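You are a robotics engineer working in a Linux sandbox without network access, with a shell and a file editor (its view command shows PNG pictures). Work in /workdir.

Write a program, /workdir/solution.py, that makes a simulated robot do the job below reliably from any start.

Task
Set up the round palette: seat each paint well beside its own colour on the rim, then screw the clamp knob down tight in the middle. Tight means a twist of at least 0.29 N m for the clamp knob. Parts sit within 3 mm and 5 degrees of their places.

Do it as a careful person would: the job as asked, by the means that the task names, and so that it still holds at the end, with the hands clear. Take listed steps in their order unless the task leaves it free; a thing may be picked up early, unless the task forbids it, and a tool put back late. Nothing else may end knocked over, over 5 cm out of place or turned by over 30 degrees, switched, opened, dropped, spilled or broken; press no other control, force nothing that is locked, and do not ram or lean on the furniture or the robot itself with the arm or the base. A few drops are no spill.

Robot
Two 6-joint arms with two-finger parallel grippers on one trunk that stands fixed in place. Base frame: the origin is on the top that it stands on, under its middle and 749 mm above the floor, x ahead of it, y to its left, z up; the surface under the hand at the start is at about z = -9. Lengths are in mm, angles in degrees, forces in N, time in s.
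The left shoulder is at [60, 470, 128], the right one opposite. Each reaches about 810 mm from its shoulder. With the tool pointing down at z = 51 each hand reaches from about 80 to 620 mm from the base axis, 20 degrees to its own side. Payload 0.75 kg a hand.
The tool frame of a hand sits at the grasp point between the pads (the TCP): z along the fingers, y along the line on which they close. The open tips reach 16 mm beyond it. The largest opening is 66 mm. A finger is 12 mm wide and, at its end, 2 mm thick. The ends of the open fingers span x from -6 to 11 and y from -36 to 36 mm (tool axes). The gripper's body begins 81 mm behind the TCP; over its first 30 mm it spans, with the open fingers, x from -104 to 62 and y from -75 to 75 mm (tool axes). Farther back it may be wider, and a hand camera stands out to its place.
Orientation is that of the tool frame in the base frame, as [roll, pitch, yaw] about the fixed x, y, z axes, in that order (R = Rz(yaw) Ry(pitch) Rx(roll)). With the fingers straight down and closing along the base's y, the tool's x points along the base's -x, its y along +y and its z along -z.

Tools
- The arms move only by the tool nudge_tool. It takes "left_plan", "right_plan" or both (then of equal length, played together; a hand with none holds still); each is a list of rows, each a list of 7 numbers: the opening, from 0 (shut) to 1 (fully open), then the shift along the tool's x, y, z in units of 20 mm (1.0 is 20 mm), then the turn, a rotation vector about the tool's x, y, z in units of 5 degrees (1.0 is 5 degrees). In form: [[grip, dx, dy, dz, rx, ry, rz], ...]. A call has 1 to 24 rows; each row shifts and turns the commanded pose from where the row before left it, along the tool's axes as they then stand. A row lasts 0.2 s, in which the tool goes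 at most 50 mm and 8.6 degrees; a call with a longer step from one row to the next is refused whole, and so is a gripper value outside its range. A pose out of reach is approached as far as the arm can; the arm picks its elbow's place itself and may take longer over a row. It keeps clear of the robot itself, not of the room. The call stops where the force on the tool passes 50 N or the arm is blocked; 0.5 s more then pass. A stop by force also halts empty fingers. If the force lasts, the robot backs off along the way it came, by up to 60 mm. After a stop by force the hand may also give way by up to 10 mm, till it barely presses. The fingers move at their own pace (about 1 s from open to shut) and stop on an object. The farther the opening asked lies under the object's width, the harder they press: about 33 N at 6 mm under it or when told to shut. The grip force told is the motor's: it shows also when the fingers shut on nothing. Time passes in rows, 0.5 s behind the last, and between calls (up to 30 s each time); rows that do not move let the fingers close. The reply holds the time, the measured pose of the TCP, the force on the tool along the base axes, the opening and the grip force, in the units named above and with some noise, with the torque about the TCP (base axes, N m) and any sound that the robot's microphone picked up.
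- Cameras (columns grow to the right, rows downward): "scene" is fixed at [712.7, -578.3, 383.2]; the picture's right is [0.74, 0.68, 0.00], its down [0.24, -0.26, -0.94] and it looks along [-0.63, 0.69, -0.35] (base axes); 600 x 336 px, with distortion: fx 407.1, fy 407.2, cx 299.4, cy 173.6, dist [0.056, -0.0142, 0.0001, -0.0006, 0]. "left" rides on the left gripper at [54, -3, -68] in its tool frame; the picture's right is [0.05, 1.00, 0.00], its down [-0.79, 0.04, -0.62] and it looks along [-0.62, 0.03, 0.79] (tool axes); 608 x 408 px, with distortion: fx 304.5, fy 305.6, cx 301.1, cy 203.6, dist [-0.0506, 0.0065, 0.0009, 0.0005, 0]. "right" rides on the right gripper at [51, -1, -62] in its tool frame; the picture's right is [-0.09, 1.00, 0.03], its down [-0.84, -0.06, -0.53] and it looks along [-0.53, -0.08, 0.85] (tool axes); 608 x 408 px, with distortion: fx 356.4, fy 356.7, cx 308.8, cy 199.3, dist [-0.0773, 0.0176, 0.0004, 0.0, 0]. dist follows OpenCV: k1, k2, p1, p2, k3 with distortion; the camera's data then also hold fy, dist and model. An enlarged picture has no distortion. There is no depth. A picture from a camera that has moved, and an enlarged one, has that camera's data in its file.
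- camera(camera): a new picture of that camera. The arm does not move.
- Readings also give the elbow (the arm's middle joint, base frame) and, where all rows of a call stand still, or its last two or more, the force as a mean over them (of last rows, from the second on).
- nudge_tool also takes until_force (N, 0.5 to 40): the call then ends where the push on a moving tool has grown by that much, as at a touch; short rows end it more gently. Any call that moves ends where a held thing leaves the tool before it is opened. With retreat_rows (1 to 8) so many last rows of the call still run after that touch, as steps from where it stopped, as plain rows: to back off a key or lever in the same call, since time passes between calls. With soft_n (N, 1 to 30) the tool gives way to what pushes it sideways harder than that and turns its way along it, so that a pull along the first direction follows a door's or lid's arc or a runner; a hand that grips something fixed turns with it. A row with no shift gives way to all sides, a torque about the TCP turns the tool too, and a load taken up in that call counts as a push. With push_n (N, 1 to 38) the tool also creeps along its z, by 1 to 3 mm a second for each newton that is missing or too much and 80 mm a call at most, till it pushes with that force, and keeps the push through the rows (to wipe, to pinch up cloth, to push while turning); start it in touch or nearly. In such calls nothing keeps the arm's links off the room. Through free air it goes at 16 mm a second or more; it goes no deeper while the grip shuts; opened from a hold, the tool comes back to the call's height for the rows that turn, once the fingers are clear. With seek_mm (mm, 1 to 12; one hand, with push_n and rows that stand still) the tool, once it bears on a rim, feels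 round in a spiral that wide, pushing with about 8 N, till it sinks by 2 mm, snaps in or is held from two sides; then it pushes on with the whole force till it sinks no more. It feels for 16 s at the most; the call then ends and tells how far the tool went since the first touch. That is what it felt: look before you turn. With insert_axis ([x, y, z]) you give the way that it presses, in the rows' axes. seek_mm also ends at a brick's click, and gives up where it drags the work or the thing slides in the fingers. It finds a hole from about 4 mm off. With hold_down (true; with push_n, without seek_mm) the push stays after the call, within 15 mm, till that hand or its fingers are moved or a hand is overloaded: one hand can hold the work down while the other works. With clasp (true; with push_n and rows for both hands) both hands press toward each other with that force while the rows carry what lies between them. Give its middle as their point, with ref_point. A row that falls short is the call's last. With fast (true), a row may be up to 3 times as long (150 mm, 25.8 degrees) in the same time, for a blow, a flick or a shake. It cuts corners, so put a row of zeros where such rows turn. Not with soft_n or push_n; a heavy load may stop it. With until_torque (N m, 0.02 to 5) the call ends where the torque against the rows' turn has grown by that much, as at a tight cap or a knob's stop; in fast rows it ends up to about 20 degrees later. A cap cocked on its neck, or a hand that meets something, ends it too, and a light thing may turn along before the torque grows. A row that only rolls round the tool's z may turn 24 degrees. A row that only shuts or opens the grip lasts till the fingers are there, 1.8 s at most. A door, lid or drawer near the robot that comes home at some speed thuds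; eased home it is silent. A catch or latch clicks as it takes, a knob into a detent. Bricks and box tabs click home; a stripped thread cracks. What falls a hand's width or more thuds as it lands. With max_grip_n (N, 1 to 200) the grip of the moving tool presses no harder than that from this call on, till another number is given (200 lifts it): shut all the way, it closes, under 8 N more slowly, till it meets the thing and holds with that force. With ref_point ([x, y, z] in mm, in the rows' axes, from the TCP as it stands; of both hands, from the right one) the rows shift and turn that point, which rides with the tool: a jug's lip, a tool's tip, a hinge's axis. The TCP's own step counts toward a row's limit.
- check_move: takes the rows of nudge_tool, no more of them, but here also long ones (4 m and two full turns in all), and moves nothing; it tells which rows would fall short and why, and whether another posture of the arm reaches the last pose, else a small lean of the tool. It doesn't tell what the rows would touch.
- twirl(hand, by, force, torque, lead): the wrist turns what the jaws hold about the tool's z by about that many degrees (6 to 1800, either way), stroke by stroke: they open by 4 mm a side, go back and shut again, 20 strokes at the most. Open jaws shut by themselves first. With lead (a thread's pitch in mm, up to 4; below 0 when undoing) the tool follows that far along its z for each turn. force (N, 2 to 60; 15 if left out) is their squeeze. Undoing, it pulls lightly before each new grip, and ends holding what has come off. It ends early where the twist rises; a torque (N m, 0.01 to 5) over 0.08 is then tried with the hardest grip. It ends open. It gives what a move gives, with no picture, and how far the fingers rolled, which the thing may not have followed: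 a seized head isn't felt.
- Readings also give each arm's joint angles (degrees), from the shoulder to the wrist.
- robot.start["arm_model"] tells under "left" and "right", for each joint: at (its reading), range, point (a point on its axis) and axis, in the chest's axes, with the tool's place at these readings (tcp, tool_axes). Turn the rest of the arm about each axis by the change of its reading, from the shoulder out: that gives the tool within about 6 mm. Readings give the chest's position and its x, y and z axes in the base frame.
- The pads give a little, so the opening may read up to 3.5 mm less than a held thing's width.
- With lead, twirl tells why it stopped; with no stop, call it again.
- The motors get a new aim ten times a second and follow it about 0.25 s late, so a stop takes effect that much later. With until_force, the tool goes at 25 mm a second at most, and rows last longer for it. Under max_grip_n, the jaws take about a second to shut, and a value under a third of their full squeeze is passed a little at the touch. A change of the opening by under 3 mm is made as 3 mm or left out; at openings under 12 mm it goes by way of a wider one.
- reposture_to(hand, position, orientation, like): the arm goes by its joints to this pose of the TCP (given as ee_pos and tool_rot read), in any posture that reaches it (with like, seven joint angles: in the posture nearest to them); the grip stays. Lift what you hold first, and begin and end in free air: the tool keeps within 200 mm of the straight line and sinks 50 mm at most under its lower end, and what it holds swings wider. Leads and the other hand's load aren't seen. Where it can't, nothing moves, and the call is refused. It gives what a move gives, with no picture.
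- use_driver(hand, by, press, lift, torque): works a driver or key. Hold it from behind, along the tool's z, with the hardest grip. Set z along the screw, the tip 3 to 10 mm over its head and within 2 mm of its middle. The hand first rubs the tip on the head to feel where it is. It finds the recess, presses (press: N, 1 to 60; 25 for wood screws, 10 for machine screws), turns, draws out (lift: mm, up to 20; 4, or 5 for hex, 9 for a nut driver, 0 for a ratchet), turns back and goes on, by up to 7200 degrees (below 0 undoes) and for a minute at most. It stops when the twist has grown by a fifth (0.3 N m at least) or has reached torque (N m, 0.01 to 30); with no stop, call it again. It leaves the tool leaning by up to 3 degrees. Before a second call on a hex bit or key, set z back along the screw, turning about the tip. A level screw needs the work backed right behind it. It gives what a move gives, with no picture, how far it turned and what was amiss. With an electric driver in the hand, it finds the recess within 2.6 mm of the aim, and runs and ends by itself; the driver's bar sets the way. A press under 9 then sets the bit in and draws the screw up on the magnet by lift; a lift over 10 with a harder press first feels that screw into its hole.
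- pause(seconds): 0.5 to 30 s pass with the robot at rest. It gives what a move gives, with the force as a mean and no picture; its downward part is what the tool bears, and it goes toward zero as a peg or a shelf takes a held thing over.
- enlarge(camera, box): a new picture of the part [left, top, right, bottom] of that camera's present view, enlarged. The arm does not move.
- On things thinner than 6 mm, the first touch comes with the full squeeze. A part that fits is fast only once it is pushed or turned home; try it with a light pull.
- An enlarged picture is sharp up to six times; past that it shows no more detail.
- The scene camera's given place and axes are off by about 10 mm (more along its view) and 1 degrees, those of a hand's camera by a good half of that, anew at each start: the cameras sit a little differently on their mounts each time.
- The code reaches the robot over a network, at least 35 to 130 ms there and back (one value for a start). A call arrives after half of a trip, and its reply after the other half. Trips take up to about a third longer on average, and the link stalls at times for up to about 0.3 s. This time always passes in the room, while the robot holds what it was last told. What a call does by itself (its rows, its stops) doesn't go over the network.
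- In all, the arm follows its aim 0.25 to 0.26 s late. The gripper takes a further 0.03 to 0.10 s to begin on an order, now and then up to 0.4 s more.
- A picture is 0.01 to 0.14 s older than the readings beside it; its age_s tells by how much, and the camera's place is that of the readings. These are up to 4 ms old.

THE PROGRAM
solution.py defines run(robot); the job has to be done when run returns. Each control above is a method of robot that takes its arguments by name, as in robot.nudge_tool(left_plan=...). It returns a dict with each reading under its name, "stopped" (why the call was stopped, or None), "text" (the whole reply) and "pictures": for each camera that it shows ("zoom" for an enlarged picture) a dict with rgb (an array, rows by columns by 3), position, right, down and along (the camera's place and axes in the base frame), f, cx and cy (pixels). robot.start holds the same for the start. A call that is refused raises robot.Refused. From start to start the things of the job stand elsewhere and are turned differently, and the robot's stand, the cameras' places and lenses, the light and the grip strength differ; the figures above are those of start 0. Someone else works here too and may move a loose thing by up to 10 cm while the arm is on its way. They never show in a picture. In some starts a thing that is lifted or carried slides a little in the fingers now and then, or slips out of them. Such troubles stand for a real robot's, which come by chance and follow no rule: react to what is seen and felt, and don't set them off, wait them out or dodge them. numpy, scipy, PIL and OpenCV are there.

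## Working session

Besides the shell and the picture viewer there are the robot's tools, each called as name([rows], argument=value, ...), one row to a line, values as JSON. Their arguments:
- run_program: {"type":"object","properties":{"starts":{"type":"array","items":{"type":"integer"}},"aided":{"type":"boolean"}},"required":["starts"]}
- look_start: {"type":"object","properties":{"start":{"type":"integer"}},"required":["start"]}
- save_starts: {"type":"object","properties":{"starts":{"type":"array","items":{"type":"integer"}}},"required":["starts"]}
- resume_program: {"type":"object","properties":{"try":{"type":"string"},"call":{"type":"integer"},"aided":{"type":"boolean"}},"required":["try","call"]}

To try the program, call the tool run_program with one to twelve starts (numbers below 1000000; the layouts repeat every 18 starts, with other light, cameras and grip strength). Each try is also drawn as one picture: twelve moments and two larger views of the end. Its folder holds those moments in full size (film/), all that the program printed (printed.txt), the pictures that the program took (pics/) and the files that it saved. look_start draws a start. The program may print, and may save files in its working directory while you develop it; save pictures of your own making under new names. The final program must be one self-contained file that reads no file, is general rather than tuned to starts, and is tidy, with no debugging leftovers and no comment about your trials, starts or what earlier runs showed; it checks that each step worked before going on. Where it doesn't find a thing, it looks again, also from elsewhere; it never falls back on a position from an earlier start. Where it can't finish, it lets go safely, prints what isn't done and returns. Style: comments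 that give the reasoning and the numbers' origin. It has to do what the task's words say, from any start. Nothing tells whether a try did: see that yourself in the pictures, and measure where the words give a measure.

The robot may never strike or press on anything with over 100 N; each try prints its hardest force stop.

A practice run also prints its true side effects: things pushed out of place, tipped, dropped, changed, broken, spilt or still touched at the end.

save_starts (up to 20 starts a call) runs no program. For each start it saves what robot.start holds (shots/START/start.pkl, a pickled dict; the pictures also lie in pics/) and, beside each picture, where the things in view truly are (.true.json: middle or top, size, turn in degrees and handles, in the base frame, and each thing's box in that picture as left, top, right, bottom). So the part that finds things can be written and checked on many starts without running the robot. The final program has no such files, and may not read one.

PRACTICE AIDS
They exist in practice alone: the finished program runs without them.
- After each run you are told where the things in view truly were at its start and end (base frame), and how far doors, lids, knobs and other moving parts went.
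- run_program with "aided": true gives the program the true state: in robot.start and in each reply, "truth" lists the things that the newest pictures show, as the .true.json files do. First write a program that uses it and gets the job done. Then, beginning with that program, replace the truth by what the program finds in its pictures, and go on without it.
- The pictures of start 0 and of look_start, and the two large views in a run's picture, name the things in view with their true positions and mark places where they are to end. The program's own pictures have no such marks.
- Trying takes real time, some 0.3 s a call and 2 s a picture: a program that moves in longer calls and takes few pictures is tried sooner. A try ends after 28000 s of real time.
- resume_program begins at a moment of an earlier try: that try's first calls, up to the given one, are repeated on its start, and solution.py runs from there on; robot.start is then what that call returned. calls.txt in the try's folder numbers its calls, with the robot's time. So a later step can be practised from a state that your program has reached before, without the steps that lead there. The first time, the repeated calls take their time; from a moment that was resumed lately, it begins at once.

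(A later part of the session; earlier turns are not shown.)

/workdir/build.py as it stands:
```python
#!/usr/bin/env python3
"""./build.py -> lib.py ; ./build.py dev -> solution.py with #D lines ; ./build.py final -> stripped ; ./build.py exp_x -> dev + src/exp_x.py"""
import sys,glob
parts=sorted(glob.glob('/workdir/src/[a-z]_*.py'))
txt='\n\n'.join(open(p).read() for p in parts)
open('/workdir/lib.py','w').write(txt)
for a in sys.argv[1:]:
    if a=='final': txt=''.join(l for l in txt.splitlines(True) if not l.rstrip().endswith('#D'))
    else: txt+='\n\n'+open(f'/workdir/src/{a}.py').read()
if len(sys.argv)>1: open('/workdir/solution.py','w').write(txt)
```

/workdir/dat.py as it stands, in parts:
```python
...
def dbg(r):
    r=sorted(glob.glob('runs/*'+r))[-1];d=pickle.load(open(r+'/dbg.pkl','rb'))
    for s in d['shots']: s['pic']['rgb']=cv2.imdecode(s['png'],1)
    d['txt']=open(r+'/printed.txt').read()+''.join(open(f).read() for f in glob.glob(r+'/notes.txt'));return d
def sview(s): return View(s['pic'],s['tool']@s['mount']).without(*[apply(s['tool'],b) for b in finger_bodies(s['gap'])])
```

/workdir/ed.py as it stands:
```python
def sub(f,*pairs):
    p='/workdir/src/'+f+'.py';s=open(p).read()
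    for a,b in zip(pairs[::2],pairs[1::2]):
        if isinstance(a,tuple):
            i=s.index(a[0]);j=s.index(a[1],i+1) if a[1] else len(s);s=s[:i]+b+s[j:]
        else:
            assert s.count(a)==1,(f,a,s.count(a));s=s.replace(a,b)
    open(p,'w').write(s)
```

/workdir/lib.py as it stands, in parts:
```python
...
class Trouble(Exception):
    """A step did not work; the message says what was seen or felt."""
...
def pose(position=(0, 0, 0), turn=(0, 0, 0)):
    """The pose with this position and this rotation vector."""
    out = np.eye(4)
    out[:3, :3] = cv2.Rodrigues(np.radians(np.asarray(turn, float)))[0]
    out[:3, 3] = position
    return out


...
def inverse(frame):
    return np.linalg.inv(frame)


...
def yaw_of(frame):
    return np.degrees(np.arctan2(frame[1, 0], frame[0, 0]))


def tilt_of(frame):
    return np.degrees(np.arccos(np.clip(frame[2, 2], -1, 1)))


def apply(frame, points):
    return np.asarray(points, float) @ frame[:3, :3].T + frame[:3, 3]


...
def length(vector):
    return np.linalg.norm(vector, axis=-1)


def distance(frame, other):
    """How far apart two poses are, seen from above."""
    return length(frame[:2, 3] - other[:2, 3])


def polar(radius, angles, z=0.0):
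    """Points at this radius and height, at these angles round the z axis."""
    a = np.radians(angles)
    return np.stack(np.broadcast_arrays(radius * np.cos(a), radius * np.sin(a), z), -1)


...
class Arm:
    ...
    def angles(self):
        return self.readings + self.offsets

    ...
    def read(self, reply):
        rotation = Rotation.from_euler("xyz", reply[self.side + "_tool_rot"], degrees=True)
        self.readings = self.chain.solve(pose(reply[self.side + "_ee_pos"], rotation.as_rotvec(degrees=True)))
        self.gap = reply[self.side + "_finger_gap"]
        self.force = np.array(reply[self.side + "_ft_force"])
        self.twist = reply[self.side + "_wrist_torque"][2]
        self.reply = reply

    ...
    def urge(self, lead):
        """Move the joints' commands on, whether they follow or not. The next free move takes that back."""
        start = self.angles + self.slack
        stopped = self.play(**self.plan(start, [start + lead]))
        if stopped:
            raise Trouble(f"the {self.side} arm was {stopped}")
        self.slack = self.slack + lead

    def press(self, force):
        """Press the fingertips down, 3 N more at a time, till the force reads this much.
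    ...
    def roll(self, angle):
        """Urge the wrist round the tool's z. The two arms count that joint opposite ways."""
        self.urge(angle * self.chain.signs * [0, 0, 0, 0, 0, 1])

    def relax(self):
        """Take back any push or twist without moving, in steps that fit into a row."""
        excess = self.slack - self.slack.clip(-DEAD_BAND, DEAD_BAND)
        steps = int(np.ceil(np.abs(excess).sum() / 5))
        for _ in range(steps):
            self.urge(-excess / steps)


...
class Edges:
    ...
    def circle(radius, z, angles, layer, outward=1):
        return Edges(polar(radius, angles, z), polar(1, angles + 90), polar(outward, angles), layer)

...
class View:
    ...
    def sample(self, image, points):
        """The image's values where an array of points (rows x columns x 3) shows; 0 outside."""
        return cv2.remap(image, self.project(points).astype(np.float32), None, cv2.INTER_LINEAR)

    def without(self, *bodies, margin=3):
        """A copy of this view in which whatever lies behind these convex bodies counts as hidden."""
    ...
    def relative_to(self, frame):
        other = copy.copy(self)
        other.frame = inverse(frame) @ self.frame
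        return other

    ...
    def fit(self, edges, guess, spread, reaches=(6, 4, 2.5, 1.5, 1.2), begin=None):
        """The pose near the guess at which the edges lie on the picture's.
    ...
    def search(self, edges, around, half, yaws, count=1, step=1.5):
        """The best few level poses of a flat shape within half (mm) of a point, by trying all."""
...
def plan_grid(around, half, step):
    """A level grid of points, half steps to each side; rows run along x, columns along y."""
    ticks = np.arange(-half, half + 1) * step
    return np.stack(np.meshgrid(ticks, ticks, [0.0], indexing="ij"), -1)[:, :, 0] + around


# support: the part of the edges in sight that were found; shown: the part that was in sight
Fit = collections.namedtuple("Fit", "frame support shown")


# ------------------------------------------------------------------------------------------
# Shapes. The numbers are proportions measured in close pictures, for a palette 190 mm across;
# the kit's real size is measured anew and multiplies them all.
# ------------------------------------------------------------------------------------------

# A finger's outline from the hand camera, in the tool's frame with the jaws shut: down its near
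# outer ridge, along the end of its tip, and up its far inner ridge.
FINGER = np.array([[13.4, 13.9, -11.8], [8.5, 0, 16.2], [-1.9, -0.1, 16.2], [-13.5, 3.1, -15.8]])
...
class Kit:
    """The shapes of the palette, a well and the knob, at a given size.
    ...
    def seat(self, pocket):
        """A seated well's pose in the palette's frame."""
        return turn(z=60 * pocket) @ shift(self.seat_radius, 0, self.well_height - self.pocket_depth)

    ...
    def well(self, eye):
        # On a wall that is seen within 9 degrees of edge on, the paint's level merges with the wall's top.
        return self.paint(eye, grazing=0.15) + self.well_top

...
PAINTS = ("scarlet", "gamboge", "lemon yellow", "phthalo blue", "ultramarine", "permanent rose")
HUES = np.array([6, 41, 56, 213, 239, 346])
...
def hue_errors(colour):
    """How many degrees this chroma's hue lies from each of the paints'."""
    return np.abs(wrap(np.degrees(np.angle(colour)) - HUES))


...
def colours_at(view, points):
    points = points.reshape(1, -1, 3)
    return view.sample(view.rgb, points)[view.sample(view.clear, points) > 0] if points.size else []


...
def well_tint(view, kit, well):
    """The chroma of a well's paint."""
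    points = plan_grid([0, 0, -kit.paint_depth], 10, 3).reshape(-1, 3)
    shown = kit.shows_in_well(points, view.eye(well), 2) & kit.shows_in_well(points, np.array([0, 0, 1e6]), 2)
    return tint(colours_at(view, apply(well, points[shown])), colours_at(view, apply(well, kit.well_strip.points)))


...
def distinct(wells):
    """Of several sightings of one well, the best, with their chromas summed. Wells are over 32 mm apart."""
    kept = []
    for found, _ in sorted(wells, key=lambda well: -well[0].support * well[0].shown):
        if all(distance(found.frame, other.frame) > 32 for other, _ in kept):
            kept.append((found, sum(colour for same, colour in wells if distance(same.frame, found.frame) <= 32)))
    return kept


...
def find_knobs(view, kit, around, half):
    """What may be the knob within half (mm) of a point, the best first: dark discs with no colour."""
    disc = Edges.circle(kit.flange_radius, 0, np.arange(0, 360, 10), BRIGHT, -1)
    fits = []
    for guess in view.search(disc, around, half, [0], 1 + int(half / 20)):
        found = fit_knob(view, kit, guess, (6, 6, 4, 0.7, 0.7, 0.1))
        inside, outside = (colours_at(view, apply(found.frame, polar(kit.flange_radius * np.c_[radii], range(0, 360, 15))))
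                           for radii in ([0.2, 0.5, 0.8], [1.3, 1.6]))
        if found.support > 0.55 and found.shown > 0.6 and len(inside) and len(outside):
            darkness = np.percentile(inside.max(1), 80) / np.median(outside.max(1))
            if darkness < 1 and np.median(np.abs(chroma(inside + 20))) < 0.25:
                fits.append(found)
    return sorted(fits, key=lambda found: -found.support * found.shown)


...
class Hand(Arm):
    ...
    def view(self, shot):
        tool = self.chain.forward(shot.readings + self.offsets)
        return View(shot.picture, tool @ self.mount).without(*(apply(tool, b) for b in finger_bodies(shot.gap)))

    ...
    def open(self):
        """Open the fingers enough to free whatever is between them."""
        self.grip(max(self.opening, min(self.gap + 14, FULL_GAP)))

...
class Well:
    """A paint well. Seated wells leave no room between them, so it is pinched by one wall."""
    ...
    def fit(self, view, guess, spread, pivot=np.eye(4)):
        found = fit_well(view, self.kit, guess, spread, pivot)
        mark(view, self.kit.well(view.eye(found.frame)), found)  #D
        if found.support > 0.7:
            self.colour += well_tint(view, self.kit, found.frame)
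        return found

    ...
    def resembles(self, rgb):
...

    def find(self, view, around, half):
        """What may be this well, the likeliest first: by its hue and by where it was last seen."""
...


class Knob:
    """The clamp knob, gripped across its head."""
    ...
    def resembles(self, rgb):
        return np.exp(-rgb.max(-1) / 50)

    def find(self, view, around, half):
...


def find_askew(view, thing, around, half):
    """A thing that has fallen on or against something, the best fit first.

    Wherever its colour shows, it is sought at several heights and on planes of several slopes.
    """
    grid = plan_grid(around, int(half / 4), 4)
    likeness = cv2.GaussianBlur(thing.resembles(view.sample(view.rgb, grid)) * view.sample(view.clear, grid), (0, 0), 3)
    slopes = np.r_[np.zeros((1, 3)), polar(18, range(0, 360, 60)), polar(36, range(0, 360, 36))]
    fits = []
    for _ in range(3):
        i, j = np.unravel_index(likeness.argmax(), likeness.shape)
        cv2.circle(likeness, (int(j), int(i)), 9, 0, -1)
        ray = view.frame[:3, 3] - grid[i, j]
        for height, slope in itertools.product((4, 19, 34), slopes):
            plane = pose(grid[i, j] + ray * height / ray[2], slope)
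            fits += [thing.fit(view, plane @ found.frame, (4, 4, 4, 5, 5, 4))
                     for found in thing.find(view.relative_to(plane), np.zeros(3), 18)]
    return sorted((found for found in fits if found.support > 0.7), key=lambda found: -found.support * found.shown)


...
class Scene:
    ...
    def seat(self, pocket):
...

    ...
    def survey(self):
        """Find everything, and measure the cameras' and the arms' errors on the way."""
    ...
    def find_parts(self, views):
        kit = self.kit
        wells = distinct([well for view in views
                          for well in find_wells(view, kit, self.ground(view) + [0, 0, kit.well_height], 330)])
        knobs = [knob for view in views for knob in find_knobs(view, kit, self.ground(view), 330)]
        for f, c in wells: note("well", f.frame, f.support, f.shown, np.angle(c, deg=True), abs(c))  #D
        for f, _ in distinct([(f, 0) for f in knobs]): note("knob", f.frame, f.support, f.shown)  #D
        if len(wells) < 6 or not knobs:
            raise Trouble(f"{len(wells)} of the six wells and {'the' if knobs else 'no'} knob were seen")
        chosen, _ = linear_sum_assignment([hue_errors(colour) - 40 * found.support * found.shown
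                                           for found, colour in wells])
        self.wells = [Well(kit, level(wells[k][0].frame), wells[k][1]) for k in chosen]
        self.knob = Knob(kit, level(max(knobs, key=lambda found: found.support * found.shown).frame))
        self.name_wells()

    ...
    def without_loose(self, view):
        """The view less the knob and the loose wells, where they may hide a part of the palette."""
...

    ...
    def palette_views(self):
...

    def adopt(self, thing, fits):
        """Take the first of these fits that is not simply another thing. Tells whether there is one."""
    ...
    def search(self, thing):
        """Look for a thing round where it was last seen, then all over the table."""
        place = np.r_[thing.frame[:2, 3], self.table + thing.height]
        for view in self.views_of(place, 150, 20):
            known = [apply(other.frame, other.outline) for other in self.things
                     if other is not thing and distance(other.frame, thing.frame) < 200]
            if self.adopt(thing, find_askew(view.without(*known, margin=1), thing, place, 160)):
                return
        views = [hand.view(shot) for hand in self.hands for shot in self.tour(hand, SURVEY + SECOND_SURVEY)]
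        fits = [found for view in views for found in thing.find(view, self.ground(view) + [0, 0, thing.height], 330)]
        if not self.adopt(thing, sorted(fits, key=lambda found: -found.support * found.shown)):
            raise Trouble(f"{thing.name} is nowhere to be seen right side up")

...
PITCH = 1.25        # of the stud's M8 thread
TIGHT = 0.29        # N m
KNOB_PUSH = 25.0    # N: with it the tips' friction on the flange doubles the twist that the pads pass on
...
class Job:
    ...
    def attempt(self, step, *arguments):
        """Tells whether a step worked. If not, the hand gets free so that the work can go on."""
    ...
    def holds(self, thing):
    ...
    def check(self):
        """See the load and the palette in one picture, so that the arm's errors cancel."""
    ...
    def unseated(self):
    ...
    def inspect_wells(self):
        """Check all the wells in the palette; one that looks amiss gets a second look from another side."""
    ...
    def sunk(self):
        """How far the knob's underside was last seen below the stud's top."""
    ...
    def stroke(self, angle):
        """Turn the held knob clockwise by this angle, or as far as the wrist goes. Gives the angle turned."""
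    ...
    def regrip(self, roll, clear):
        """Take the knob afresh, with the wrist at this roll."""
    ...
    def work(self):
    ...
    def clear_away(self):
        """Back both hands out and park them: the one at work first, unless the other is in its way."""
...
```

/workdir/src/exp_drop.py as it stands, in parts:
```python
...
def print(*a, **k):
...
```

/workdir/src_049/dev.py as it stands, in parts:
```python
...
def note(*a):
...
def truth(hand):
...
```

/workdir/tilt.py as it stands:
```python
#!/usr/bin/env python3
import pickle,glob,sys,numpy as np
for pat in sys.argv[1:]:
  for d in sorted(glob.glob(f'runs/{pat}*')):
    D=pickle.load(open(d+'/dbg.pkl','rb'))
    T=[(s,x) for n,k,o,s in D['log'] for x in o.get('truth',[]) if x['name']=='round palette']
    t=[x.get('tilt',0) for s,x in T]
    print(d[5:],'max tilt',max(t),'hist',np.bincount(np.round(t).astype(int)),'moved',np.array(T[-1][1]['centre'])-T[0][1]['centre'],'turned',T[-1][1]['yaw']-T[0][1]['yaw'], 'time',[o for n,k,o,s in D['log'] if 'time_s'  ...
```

View /tmp/m.png

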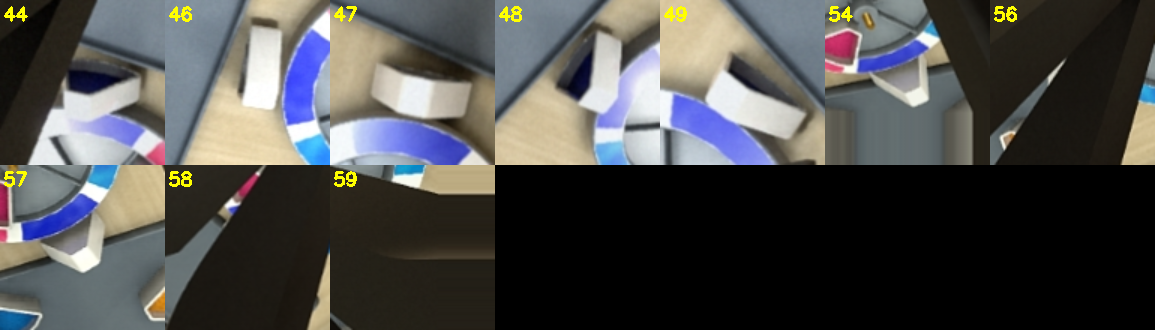

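```bash
cd /workdir && python3 - <<'E'
from ed import sub
sub('c_view', '''Fit = collections.namedtuple("Fit", "frame support shown")''', '''Fit = collections.namedtuple("Fit", "frame support shown")


def merit(found):
    """The part of all its edges that a fit has found."""
    return found.support * found.shown


def best_first(fits):
    return sorted(fits, key=merit, reverse=True)''')
sub('e_find', 'sorted(wells, key=lambda well: -well[0].support * well[0].shown)', 'sorted(wells, key=lambda well: -merit(well[0]))',
    'return sorted(fits, key=lambda found: -found.support * found.shown)', 'return best_first(fits)',
    '''        inside, outside = (colours_at(view, apply(found.frame, polar(kit.flange_radius * np.c_[radii], range(0, 360, 15))))
                           for radii in ([0.2, 0.5, 0.8], [1.3, 1.6]))
''', '''        inside, outside = (colours_at(view, apply(found.frame, np.multiply.outer(radii, disc.points)))
                           for radii in ([0.2, 0.5, 0.8], [1.3, 1.6]))
''')
sub('g_things', ('def find_askew', None), '''def find_askew(view, thing, around, half):
    """What may be a thing that has fallen on or against something.

    At each of the three spots that show its colour best, it is sought at three heights (on the table,
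    on the palette, on other wells) and on planes of several slopes.
    """
    grid = plan_grid(around, int(half / 4), 4)
    likeness = cv2.GaussianBlur(thing.resembles(view.sample(view.rgb, grid)) * view.sample(view.clear, grid), (0, 0), 3)
    slopes = np.r_[np.zeros((1, 3)), polar(18, range(0, 360, 60)), polar(36, range(0, 360, 36))]
    for _ in range(3):
        i, j = np.unravel_index(likeness.argmax(), likeness.shape)
        cv2.circle(likeness, (int(j), int(i)), 9, 0, -1)
        ray = view.frame[:3, 3] - grid[i, j]
        planes = (pose(grid[i, j] + ray * height / ray[2], slope) for height in (4, 19, 34) for slope in slopes)
        fits = (thing.fit(view, plane @ found.frame, (4, 4, 4, 5, 5, 4))
                for plane in planes for found in thing.find(view.relative_to(plane), np.zeros(3), 18))
        yield from best_first(found for found in fits if found.support > 0.7)[:1]
''')
sub('h_scene', '''            if self.adopt(thing, find_askew(view.without(*known, margin=1), thing, place, 160)):
''', '''            # The other things are blanked out as they mislead, but then it may also lie on top of them.
            if self.adopt(thing, best_first(found for seen in (view.without(*known, margin=1), view)
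                                            for found in find_askew(seen, thing, place, 160))):
''',
 'sorted(fits, key=lambda found: -found.support * found.shown)', 'best_first(fits)',
 '''[hue_errors(colour) - 40 * found.support * found.shown
                                           for found, colour in wells]''', '[hue_errors(colour) - 40 * merit(found) for found, colour in wells]',
 'max(knobs, key=lambda found: found.support * found.shown)', 'max(knobs, key=merit)')
E
./build.py; cat > /tmp/t.py <<'E'
import sys,time,re;sys.path.insert(0,'/workdir')
from dat import *
import lib
for run in ['050_start41','050_start36','050_start44']:
    d=dbg(run);txt=d['txt']
    m=re.search(r'calibrated \d+ \[(.*?)\] ([\d.]+)',txt);kit=Kit(float(m[2])/190);table=float(m[1].split()[2])-kit.rim_height
    for m in re.finditer(r'\[(\d+)\] DROP the (.*?) \d+ \d+ \[\((\[.*?\]), (\d+)',txt):
        i=int(m[1])+1;c=np.array(eval(m[3]));name=m[2].replace(' well','')
        th=Knob(kit,pose(c)) if 'knob' in name else Well(kit,pose(c+[20,20,0]),np.exp(1j*np.radians(HUES[PAINTS.index(name)]))*3)
        v=sview(d['shots'][i]);t=time.process_time()
        f=best_first(find_askew(v,th,np.r_[c[:2]+20,table+th.height],160))
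        print(run,i,name,c,m[4],'%.1fs'%(time.process_time()-t),[(x.frame[:3,3].round(),round(tilt_of(x.frame)),round(float(x.support),2),round(x.shown,2)) for x in f])
E
python3 /tmp/t.py | sed 's/array//g' | cut -c1-230
```

```text
Traceback (most recent call last):
  File "/tmp/t.py", line 11, in <module>
    f=best_first(find_askew(v,th,np.r_[c[:2]+20,table+th.height],160))
  File "/workdir/lib.py", line 585, in best_first
    return sorted(fits, key=merit, reverse=True)
  File "/workdir/lib.py", line 1076, in find_askew
    yield from best_first(found for found in fits if found.support > 0.7)[:1]
               ~~~~~~~~~~^^^^^^^^^^^^^^^^^^^^^^^^^^^^^^^^^^^^^^^^^^^^^^^^
  File "/workdir/lib.py", line 585, in best_first
    return sorted(fits, key=merit, reverse=True)
  File "/workdir/lib.py", line 1076, in <genexpr>
    yield from best_first(found for found in fits if found.support > 0.7)[:1]
                                             ^^^^
  File "/workdir/lib.py", line 1074, in <genexpr>
    fits = (thing.fit(view, plane @ found.frame, (4, 4, 4, 5, 5, 4))
            ~~~~~~~~~^^^^^^^^^^^^^^^^^^^^^^^^^^^^^^^^^^^^^^^^^^^^^^^
  File "/workdir/lib.py", line 1007, in fit
    mark(view, self.kit.well(view.eye(found.frame)), found)  #D
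    ^^^^
NameError: name 'mark' is not defined
```

```bash
cd /workdir && python3 - <<'E'
from ed import sub
sub('g_things', '''        if found.support > 0.7:
            self.colour += well_tint(view, self.kit, found.frame)
''', '')
sub('i_job', '''        well.frame = found.frame
        return found.support > 0.7 and aside < 2.5 and proud < 2.2
''', '''        well.frame = found.frame
        if found.support < 0.7:
            return False
        well.colour += 3 * well_tint(view, well.kit, well.frame)        # a close view outweighs the survey's
        return aside < 2.5 and proud < 2.2
''', '''        seat = self.scene.seat(well.pocket)
        found = well.fit(self.scene.without_loose(view), seat, (3, 3, 3, 3, 3, 4))
''', '''        seat, view = self.scene.seat(well.pocket), self.scene.without_loose(view)
        found = well.fit(view, seat, (3, 3, 3, 3, 3, 4))
''')
E
./build.py; sed -i 's/^import lib$/import lib;lib.mark=lib.note=lambda *a:0/' /tmp/t.py; python3 /tmp/t.py | sed 's/array//g' | cut -c1-230
```

```text
050_start41 21 gamboge [332. 152.  12.] 14 6.9s [(([336., 155.,  22.]), 11, 1.0, 1.0)]
050_start41 35 scarlet [216. 216.   8.] 0 12.7s [(([220., 216.,  15.]), 13, 1.0, 1.0), (([219., 216.,  27.]), 4, 0.72, 1.0)]
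050_start41 50 ultramarine [268. -54.  40.] 0 10.3s [(([272., -54.,  49.]), 1, 0.98, 1.0)]
050_start41 59 permanent rose [ 358. -184.    8.] 0 13.3s [(([ 362., -185.,   18.]), 1, 0.99, 1.0), (([ 362., -185.,   18.]), 1, 0.99, 1.0)]
050_start41 74 phthalo blue [319.  99.  10.] 31 5.8s [(([325., 104.,  19.]), 31, 0.97, 0.9)]
050_start41 90 lemon yellow [260. -98.  26.] 0 10.6s [(([265., -98.,  36.]), 2, 0.92, 1.0)]
050_start36 21 lemon yellow [481. -79.   2.] 0 6.1s [(([480., -79.,  13.]), 1, 1.0, 1.0)]
050_start36 35 scarlet [ 234. -159.    8.] 0 10.5s [(([ 233., -158.,   19.]), 1, 0.97, 1.0)]
050_start36 50 ultramarine [277. 220.  13.] 9 8.3s [(([276., 221.,  23.]), 10, 1.0, 1.0)]
050_start36 65 gamboge [ 315. -213.    8.] 0 5.5s [(([ 314., -213.,   17.]), 9, 1.0, 1.0)]
050_start36 80 permanent rose [345. 234.  13.] 12 10.4s [(([345., 234.,  23.]), 11, 0.99, 1.0)]
050_start36 94 phthalo blue [220.  33.  23.] 12 11.4s [(([222.,  33.,  32.]), 12, 0.99, 1.0)]
050_start36 108 clamp knob [258. -78.  16.] 41 4.0s [(([258., -70.,  11.]), 39, 1.0, 1.0), (([258., -71.,  12.]), 36, 0.86, 1.0)]
050_start44 21 phthalo blue [270.  -7.  24.] 13 9.5s [(([275., -10.,  33.]), 14, 0.89, 1.0)]
050_start44 35 gamboge [ 228. -125.   24.] 0 9.0s [(([ 233., -126.,   34.]), 1, 0.99, 1.0)]
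050_start44 49 permanent rose [179. 190.   7.] 0 11.5s [(([186., 188.,  17.]), 3, 1.0, 1.0)]
050_start44 66 ultramarine [ 152. -194.    7.] 0 11.0s [(([ 157., -194.,   16.]), 4, 1.0, 1.0)]
050_start44 80 scarlet [ 280. -251.    7.] 0 12.7s [(([ 284., -252.,   18.]), 2, 1.0, 1.0), (([ 284., -252.,   18.]), 1, 1.0, 1.0)]
050_start44 94 lemon yellow [ 14. 169.   1.] 0 10.2s [(([ 21., 168.,  12.]), 3, 1.0, 0.96)]
050_start44 111 clamp knob [261.  59.  15.] 41 4.0s [(([264.,  48.,  11.]), 40, 0.97, 1.0)]
```

```bash
cd /workdir && python3 - <<'E'
from ed import sub
sub('g_things', 'At each of the three spots', 'At each of the five spots', '''    for _ in range(3):
        i, j = np.unravel_index(likeness''', '''    for _ in range(5):
        i, j = np.unravel_index(likeness''')
sub('h_scene', ('            known = [apply(other.frame', '                return\n        views = [hand.view'), '''            if self.adopt(thing, best_first(find_askew(view, thing, place, 160))):
''')
sub('i_job', '''            self.stroke(150)
            self.check()
''', '''            # Nothing holds the palette yet, so the strokes are short, and end if it turns along.
            before = scene.palette
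            for _ in range(3):
                self.stroke(52)
                self.check()
                if abs(yaw_of(inverse(before) @ scene.palette)) > 3:
                    break
''')
sub('b_arm', ('    def roll(self, angle):', '    def relax'), '''    def roll(self, angle, waist):
        """Urge the wrist round the tool's z (the two arms count that joint opposite ways), and the waist."""
        self.urge(np.array([waist, 0, 0, 0, 0, angle * self.chain.signs[5]]))

''')
sub('i_job', ('    def tighten(self', '    # --- All of it'), '''    def twists(self, span):
        """Turn the held knob in small steps; gives each step and the twist after it, less the wrist's friction."""
        hand, start = self.hand, self.hand.tool
        friction = max(np.median(self.idle_twists or 0), 0.12)      # the wrist alone reads at least this
        waist, recent = hand.angles[0], [TIGHT, TIGHT]
        # Beyond 6 mm of drift the knob is rolling out of the pads, and at 50 N a call would stop.
        while span > 8 and distance(hand.tool, start) < 6 and length(hand.force) < 43:
            step = 8 if max(recent[-2:]) < 0.1 else 2.5
            # The twist levers the hand sideways, where the waist is soft; so the waist pushes back.
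            gave_way, waist = hand.angles[0] - waist, hand.angles[0]
            hand.roll(step, -3 * gave_way)
            if not self.holds(self.scene.knob):
                raise Trouble("the knob has slipped out of the fingers")
            span -= step
            recent.append(hand.twist - friction)
            SEEN.append([span, *truth(hand), recent[-1] * 100, hand.force[2], distance(hand.tool, start)])  #D
            yield step, recent[-1]

    def tighten(self, roll, span):
        """Turn on till the twist is enough.

        The reading comes from the wrist motor and chatters by 0.1 N m, so the aim is a mean of over twice
        the twist asked for. The longer the pads slip short of it, the more of that margin is given up.
        """
        hand, aim = self.hand, 2.3 * TIGHT
        for _ in range(int(4 * 360 / span)):
            self.regrip(roll, 1)
            hand.press(KNOB_PUSH)
            last_four = collections.deque([0.0] * 4, 4)
            for step, twist in self.twists(span):
                last_four.append(twist)
                if twist > TIGHT / 2:
                    aim = max(aim - 0.0015 * step, 1.25 * TIGHT)
                self.tight = np.mean(last_four) > aim or twist > 2.6 * TIGHT
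                if self.tight:
                    break
            note("  TWIST", aim, hand.gap, hand.force, self.tight, *("\\n   " + " ".join("%3.0f" % x for x in row) for row in np.array(SEEN).T)); SEEN.clear()  #D
            hand.relax()
            if self.tight:
                return
        raise Trouble("the twist on the knob does not rise far enough")

''')
sub('dev','LOG=[];MOVES=[]','LOG=[];MOVES=[];SEEN=[]')
E
sed -n '/def search/,/def obstacles/p' src/h_scene.py; cat tw.py; ./build.py dev; python3 -c "import solution"
```

```text
    def search(self, thing):
        """Look for a thing round where it was last seen, then all over the table."""
        place = np.r_[thing.frame[:2, 3], self.table + thing.height]
        for view in self.views_of(place, 150, 20):
            if self.adopt(thing, best_first(find_askew(view, thing, place, 160))):
                return
        views = [hand.view(shot) for hand in self.hands for shot in self.tour(hand, SURVEY + SECOND_SURVEY)]
        fits = [found for view in views for found in thing.find(view, self.ground(view) + [0, 0, thing.height], 330)]
        if not self.adopt(thing, best_first(fits)):
            raise Trouble(f"{thing.name} is nowhere to be seen right side up")

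    def obstacles(self, thing):
#!/usr/bin/env python3
"""last twist go of each try: knob turn, net twist"""
import glob,re,sys,numpy as np
for f in sorted(glob.glob(f'/workdir/runs/{sys.argv[1]}_*/notes.txt')):
    L=open(f).read();G=re.findall(r'TWIST (\S+) (\S+) .*\n(.*)\n(.*)\n(.*)\n(.*)\n(.*)',L)
    if not G: print(f,'none');continue
    t=[x for g in G for x in g[5].split()+['|']];i=next((k for k,x in enumerate(t) if x!='|' and int(x)>14),0)
    print(f.split('/')[3],'goes',len(G),'strokes',L.count('stroke'),'pulls',L.count('K pull'),'fr',G[-1][0],'aim',G[-1][1],*re.findall(r'END (.*)',L),*re.findall(r'away (\[.*?\])',L)[-1:],'\n   ',' '.join(t[max(0,i-2):][-60:]))
```

```bash
cd /workdir && python3 - <<'E'
from ed import sub
sub('i_job', ('    def work(self):', '    def clear_away'), '''    def work(self):
        self.clear_away()
        self.scene.survey()
        for _ in range(30):     # six wells, their stopovers, the knob, and setbacks
            if self.unseated():
                self.attempt(self.move_well)
            else:
                self.attempt(self.clamp)
                self.clear_away()
            self.take_stock()
            if self.tight or self.setbacks > 10:
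                return

    def take_stock(self):
        """See what the last step has really left behind."""
        if self.on_stud and self.attempt(self.see_knob, next(self.scene.palette_views())):
            self.tight = self.tight and self.to_go() < 3        # higher up it is only jammed
        if self.lost:
            self.scene.search(self.lost)
            self.lost = None
        if self.tight or not self.on_stud:
            self.inspect_wells()

''', '''    def set_on_stud(self):''', '''    def to_go(self):
        """How far it then was above the wells."""
        kit = self.scene.kit
        return kit.stud_top - (kit.well_height - kit.pocket_depth) - self.sunk()

    def set_on_stud(self):''', ('        kit, turned, start = self.scene.kit', '        raise Trouble("the knob has not come down'), '''        turned, start = 0, self.sunk()
        while turned < 12 * 360:        # twice the thread's length
            self.regrip(roll, 3)
            if turned > 900 and self.sunk() < min(start + 1, 4):
                self.on_stud = False
                raise Trouble("the knob turns without going down")
            if self.to_go() < 0.8:      # the pictures give this to about 0.5 mm
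                return
            turned += self.stroke(min(span, (self.to_go() - 0.5) / PITCH * 360))
            if self.to_go() < 2.5 and self.hand.twist > TIGHT:      # it has met them sooner
                return
''')
E
cat > tw.py <<'E'
#!/usr/bin/env python3
"""twist goes of each try"""
import glob,re,sys,numpy as np
for f in sorted(glob.glob(f'/workdir/runs/{sys.argv[1]}_*/notes.txt')):
    L=open(f).read();G=re.findall(r'TWIST (\S+) (\S+) .*\n(.*)\n(.*)\n(.*)\n(.*)\n(.*)\n(.*)',L)
    if not G: print(f,'none');continue
    t=[x for g in G for x in g[5].split()+['|%smm'%g[7].split()[-1]]];i=next((k for k,x in enumerate(t) if x[0]!='|' and int(x)>14),0)
    print(f.split('/')[3][4:],'goes',len(G),'pulls',L.count('K pull'),'aim',G[-1][0],' '.join(t[max(0,i-1):][-int((sys.argv+[40])[2]):]))
E
./build.py dev; python3 -c "import solution"
```

```text
(no output)
```

run_program(starts=[44,51,39,41], aided=true)

```text
start 44: the program ran to its end; ended at 732 s after 597 calls; force stops 0; side effects: none; picture: runs/051_start44/film.png
truly, at the start (base frame, mm): round palette middle [220.0, -17.0, 15.0], turned 77.0 degrees; scarlet paint well middle [309.0, -196.0, 8.0], turned 113.0 degrees; gamboge paint well middle [226.0, -297.0, 8.0], turned 173.0 degrees; lemon yellow paint well middle [6.0, 123.0, 2.0], turned -93.0 degrees; phthalo blue paint well middle [244.0, 162.0, 8.0], turned -144.0 degrees; ultramarine paint well middle [165.0, -202.0, 8.0], turned -103.0 degrees; permanent rose paint well middle [164.0, 259.0, 8.0], turned 173.0 degrees; clamp knob middle [166.0, 357.0, 2.0], turned -105.0 degrees; well tray middle [240.0, -248.0, -3.0], turned 89.0 degrees; knob tray middle [175.0, 202.0, -3.0], turned 93.0 degrees
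truly, at the end (base frame, mm): round palette middle [215.0, -13.0, 15.0], turned 62.0 degrees; scarlet paint well middle [192.0, 24.0, 18.0], turned 32.0 degrees; gamboge paint well middle [237.0, 25.0, 18.0], turned -29.0 degrees; lemon yellow paint well middle [260.0, -12.0, 18.0], turned -88.0 degrees; phthalo blue paint well middle [238.0, -51.0, 18.0], turned -148.0 degrees; ultramarine paint well middle [195.0, -53.0, 18.0], turned 152.0 degrees; permanent rose paint well middle [172.0, -15.0, 18.0], turned 92.0 degrees; clamp knob middle [215.0, -13.0, 40.0], turned -107.0 degrees; well tray middle [240.0, -248.0, -3.0], turned 89.0 degrees; knob tray middle [175.0, 202.0, -3.0], turned 93.0 degrees
Done: six wells are seated and the knob is tight.

start 51: the program ran to its end; ended at 687 s after 532 calls; force stops 0; side effects: none; picture: runs/051_start51/film.png
truly, at the start (base frame, mm): round palette middle [178.0, -20.0, 25.0], turned -91.0 degrees; scarlet paint well middle [282.0, 139.0, 17.0], turned -30.0 degrees; gamboge paint well middle [127.0, -169.0, 17.0], turned 140.0 degrees; lemon yellow paint well middle [176.0, -313.0, 17.0], turned -80.0 degrees; phthalo blue paint well middle [381.0, 147.0, 11.0], turned -61.0 degrees; ultramarine paint well middle [249.0, -212.0, 17.0], turned -22.0 degrees; permanent rose paint well middle [180.0, 216.0, 17.0], turned -176.0 degrees; clamp knob middle [72.0, -288.0, 17.0], turned -167.0 degrees; well tray middle [251.0, 214.0, 6.0], turned -15.0 degrees; knob tray middle [181.0, -244.0, 6.0], turned -99.0 degrees
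truly, at the end (base frame, mm): round palette middle [178.0, -20.0, 25.0], turned -91.0 degrees; scarlet paint well middle [217.0, -44.0, 28.0], turned -121.0 degrees; gamboge paint well middle [177.0, -67.0, 28.0], turned 180.0 degrees; lemon yellow paint well middle [136.0, -43.0, 28.0], turned 119.0 degrees; phthalo blue paint well middle [137.0, 4.0, 28.0], turned 59.0 degrees; ultramarine paint well middle [178.0, 26.0, 28.0], turned -1.0 degrees; permanent rose paint well middle [219.0, 2.0, 28.0], turned -61.0 degrees; clamp knob middle [178.0, -20.0, 52.0], turned 124.0 degrees; well tray middle [251.0, 214.0, 6.0], turned -15.0 degrees; knob tray middle [181.0, -244.0, 6.0], turned -99.0 degrees
Done: six wells are seated and the knob is tight.

start 39: the program ran to its end; ended at 720 s after 582 calls; force stops 0; side effects: none; picture: runs/051_start39/film.png
truly, at the start (base frame, mm): round palette middle [198.0, 23.0, 22.0], turned -80.0 degrees; scarlet paint well middle [154.0, -166.0, 15.0], turned -76.0 degrees; gamboge paint well middle [112.0, 245.0, 15.0], turned 98.0 degrees; lemon yellow paint well middle [424.0, -150.0, 9.0], turned -130.0 degrees; phthalo blue paint well middle [273.0, 209.0, 15.0], turned 28.0 degrees; ultramarine paint well middle [169.0, 312.0, 15.0], turned 43.0 degrees; permanent rose paint well middle [272.0, -248.0, 15.0], turned 21.0 degrees; clamp knob middle [198.0, -274.0, 16.0], turned -117.0 degrees; knob tray middle [254.0, -197.0, 4.0], turned -82.0 degrees; well tray middle [173.0, 262.0, 4.0], turned -90.0 degrees
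truly, at the end (base frame, mm): round palette middle [198.0, 21.0, 22.0], turned -82.0 degrees; scarlet paint well middle [240.0, 3.0, 25.0], turned -113.0 degrees; gamboge paint well middle [204.0, -24.0, 25.0], turned -172.0 degrees; lemon yellow paint well middle [163.0, -6.0, 25.0], turned 128.0 degrees; phthalo blue paint well middle [156.0, 39.0, 25.0], turned 68.0 degrees; ultramarine paint well middle [193.0, 66.0, 25.0], turned 8.0 degrees; permanent rose paint well middle [235.0, 49.0, 25.0], turned -52.0 degrees; clamp knob middle [198.0, 21.0, 48.0], turned 69.0 degrees; well tray middle [173.0, 262.0, 4.0], turned -90.0 degrees; knob tray middle [254.0, -197.0, 4.0], turned -82.0 degrees; sample pan tin middle [267.0, -711.0, 6.0], turned -51.0 degrees
Done: six wells are seated and the knob is tight.

start 41: the program ran to its end; ended at 798 s after 628 calls; force stops 0; side effects: none; picture: runs/051_start41/film.png
truly, at the start (base frame, mm): round palette middle [257.0, -8.0, 15.0], turned -98.0 degrees; scarlet paint well middle [216.0, 219.0, 8.0], turned -160.0 degrees; gamboge paint well middle [307.0, 286.0, 8.0], turned -72.0 degrees; lemon yellow paint well middle [309.0, -288.0, 8.0], turned 120.0 degrees; phthalo blue paint well middle [464.0, 191.0, 2.0], turned 76.0 degrees; ultramarine paint well middle [243.0, -184.0, 8.0], turned -111.0 degrees; permanent rose paint well middle [364.0, -181.0, 8.0], turned 122.0 degrees; clamp knob middle [226.0, -289.0, 8.0], turned 169.0 degrees; knob tray middle [296.0, -238.0, -3.0], turned -94.0 degrees; well tray middle [264.0, 240.0, -3.0], turned -88.0 degrees
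truly, at the end (base frame, mm): round palette middle [256.0, -7.0, 15.0], turned -99.0 degrees; scarlet paint well middle [291.0, -34.0, 18.0], turned -129.0 degrees; gamboge paint well middle [250.0, -49.0, 18.0], turned 171.0 degrees; lemon yellow paint well middle [217.0, -22.0, 18.0], turned 111.0 degrees; phthalo blue paint well middle [223.0, 21.0, 18.0], turned 51.0 degrees; ultramarine paint well middle [263.0, 36.0, 18.0], turned -9.0 degrees; permanent rose paint well middle [297.0, 9.0, 18.0], turned -69.0 degrees; clamp knob middle [256.0, -7.0, 40.0], turned 108.0 degrees; knob tray middle [296.0, -238.0, -3.0], turned -94.0 degrees; well tray middle [264.0, 240.0, -3.0], turned -88.0 degrees
Done: six wells are seated and the knob is tight.
```

```bash
cd /workdir && ./tw.py 051; ./tilt.py 051; ./pal.py 051_start44; grep "K pull" runs/051*/notes.txt | cut -c6-120; for s in 44 51 39 41; do tail -9 runs/051_start$s/notes.txt | grep -v away | awk '{printf "%s %s %s %s | ", $(NF-4),$(NF-3),$(NF-2),$(NF-1)} END {print ""}'; done
```

```text
start39 goes 3 pulls 1 aim 0.55 11 18 25 25 15 23 24 50 55 48 48 52 53 52 55 |1mm 22 22 17 34 37 31 40 52 63 57 41 34 62 50 75 67 |1mm
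start41 goes 4 pulls 1 aim 0.63 2 23 38 42 51 73 |1mm 52 69 79 |0mm
start44 goes 4 pulls 1 aim 0.57 8 30 |2mm 28 26 40 28 24 26 30 22 35 30 32 22 27 19 20 24 52 54 54 63 55 77 |6mm
start51 goes 3 pulls 1 aim 0.60 4 15 22 25 20 16 13 11 -3 17 27 41 44 45 35 30 12 2 |4mm 58 70 80 |1mm
051_start39 max tilt 0 hist [468] moved [ 0. -2.  0.] turned -2.0 time 719.8
051_start41 max tilt 0 hist [509] moved [-1.  1.  0.] turned -1.0 time 797.7
051_start44 max tilt 3 hist [312   7  15 154] moved [-5.  4.  0.] turned -15.0 time 732.0
051_start51 max tilt 0 hist [425] moved [0. 0. 0.] turned 0.0 time 687.4
051_start44
  24 left 5 gap 2.7 dz 13.0 roll -3 [-3.6, 6.5, 1.0]  [-2. -2.  0.]
  34 left 4 gap 2.7 dz 17.4 roll -3 [-5.2, 11.8, -1.3]  [-2.  1.  0.]
  43 right 4 gap 2.7 dz 19.7 roll -0 [-3.6, -9.2, 1.9]  [ 0. -2.  0.]
  52 right 5 gap 2.7 dz 8.9 roll -0 [2.9, 8.7, -1.9]  [1. 2. 0.]
  61 right 4 gap 2.7 dz 21.2 roll 1 [-2.0, -11.0, 0.1]  [ 2.  0. -1.]
  81 left 10 gap 27.7 dz -3.5 roll 50 [1.2, -3.2, -6.5]  [ 1. -3. -8.]
  83 left 1 gap 41.8 dz 0.0 roll 0 [0.7, -1.4, 0.6]  [-2. -1.  0.]
  84 left 1 gap 0.0 dz 2.0 roll -0 [1.5, -2.7, 17.6]  [1. 2. 0.]
  86 right 1 gap 41.4 dz 12.2 roll 1 [-1.4, -5.2, 0.7]  [0. 2. 0.]
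  104 right 1 gap 27.7 dz 0.0 roll 8 [-0.2, 2.8, 24.2]  [-1. -2. -1.]
  105 right 1 gap 42.2 dz 0.0 roll 0 [-0.8, -1.5, 1.1]  [1. 2. 1.]
  106 right 1 gap 27.7 dz -0.0 roll 3 [-2.3, -4.5, 21.7]  [-2.  0. -2.]
  106 right 1 gap 27.7 dz -0.1 roll 3 [-3.1, 3.1, 21.8]  [-2.  0. -2.]
  106 left 7 gap 0.0 dz -110.6 roll 1 [1.0, -0.2, -3.8]  [ 1.  1. -2.]
  106 right 1 gap 41.8 dz 0.0 roll 0 [0.0, 4.7, 5.2]  [1. 7. 0.]
  106 right 7 gap 41.8 dz -114.4 roll -1 [-1.1, 0.3, -3.7]  [-2. -3.  0.]
051_start39/notes.txt:[91]   K pull 3.43 3.35 0.00 [  3.7   9.9 -10.3]
051_start41/notes.txt:[88]   K pull 1.36 1.31 0.41 [ -2.5  -7.3 -13.9]
051_start44/notes.txt:[83]   K pull 2.63 2.48 3.96 [ -2.8  11.2 -10.6]
051_start51/notes.txt:[86]   K pull 4.04 3.94 0.30 [  1.9   4.8 -11.6]
-0.0 -8.9] 0.89 1.00 | 0.4 -0.1 0.0] 0.74 | 0.95 0.79 2.08 -1.35 | 0.86 0.69 1.21 0.14 | 0.97 0.88 0.71 0.22 | 0.97 0.86 0.38 -0.40 | 0.89 0.87 1.19 -0.24 | 0.99 0.71 1.01 -0.33 | 
0.2 -9.6] 0.92 1.00 | -0.1 0.1 -0.0] 0.89 | 0.97 0.81 0.86 -0.49 | 0.96 0.70 0.79 0.33 | 0.94 0.73 0.68 -0.30 | 0.97 0.78 0.74 -0.33 | 0.96 0.86 0.82 0.13 | 0.99 0.78 0.36 -0.00 | 
0.2 -9.9] 0.82 1.00 | 0.0 -0.1 -0.0] 0.89 | 0.97 0.77 0.51 -0.18 | 0.93 0.81 0.96 -0.47 | 0.96 0.80 0.88 -0.33 | 0.91 0.58 0.83 -0.97 | 0.95 0.84 1.17 -0.01 | 0.98 0.81 0.70 -0.83 | 
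-0.2 -9.2] 0.91 1.00 | -0.0 0.2 -0.0] 0.89 | 0.99 0.85 0.57 -0.58 | 0.98 0.75 0.76 -0.27 | 0.99 0.79 0.61 -0.53 | 0.99 0.84 0.80 0.05 | 0.99 0.84 0.82 -0.80 | 0.96 0.63 0.41 -0.13 | 
```

```bash
cd /workdir && rm -rf src_051 && cp -r src src_051
```

```text
(no output)
```

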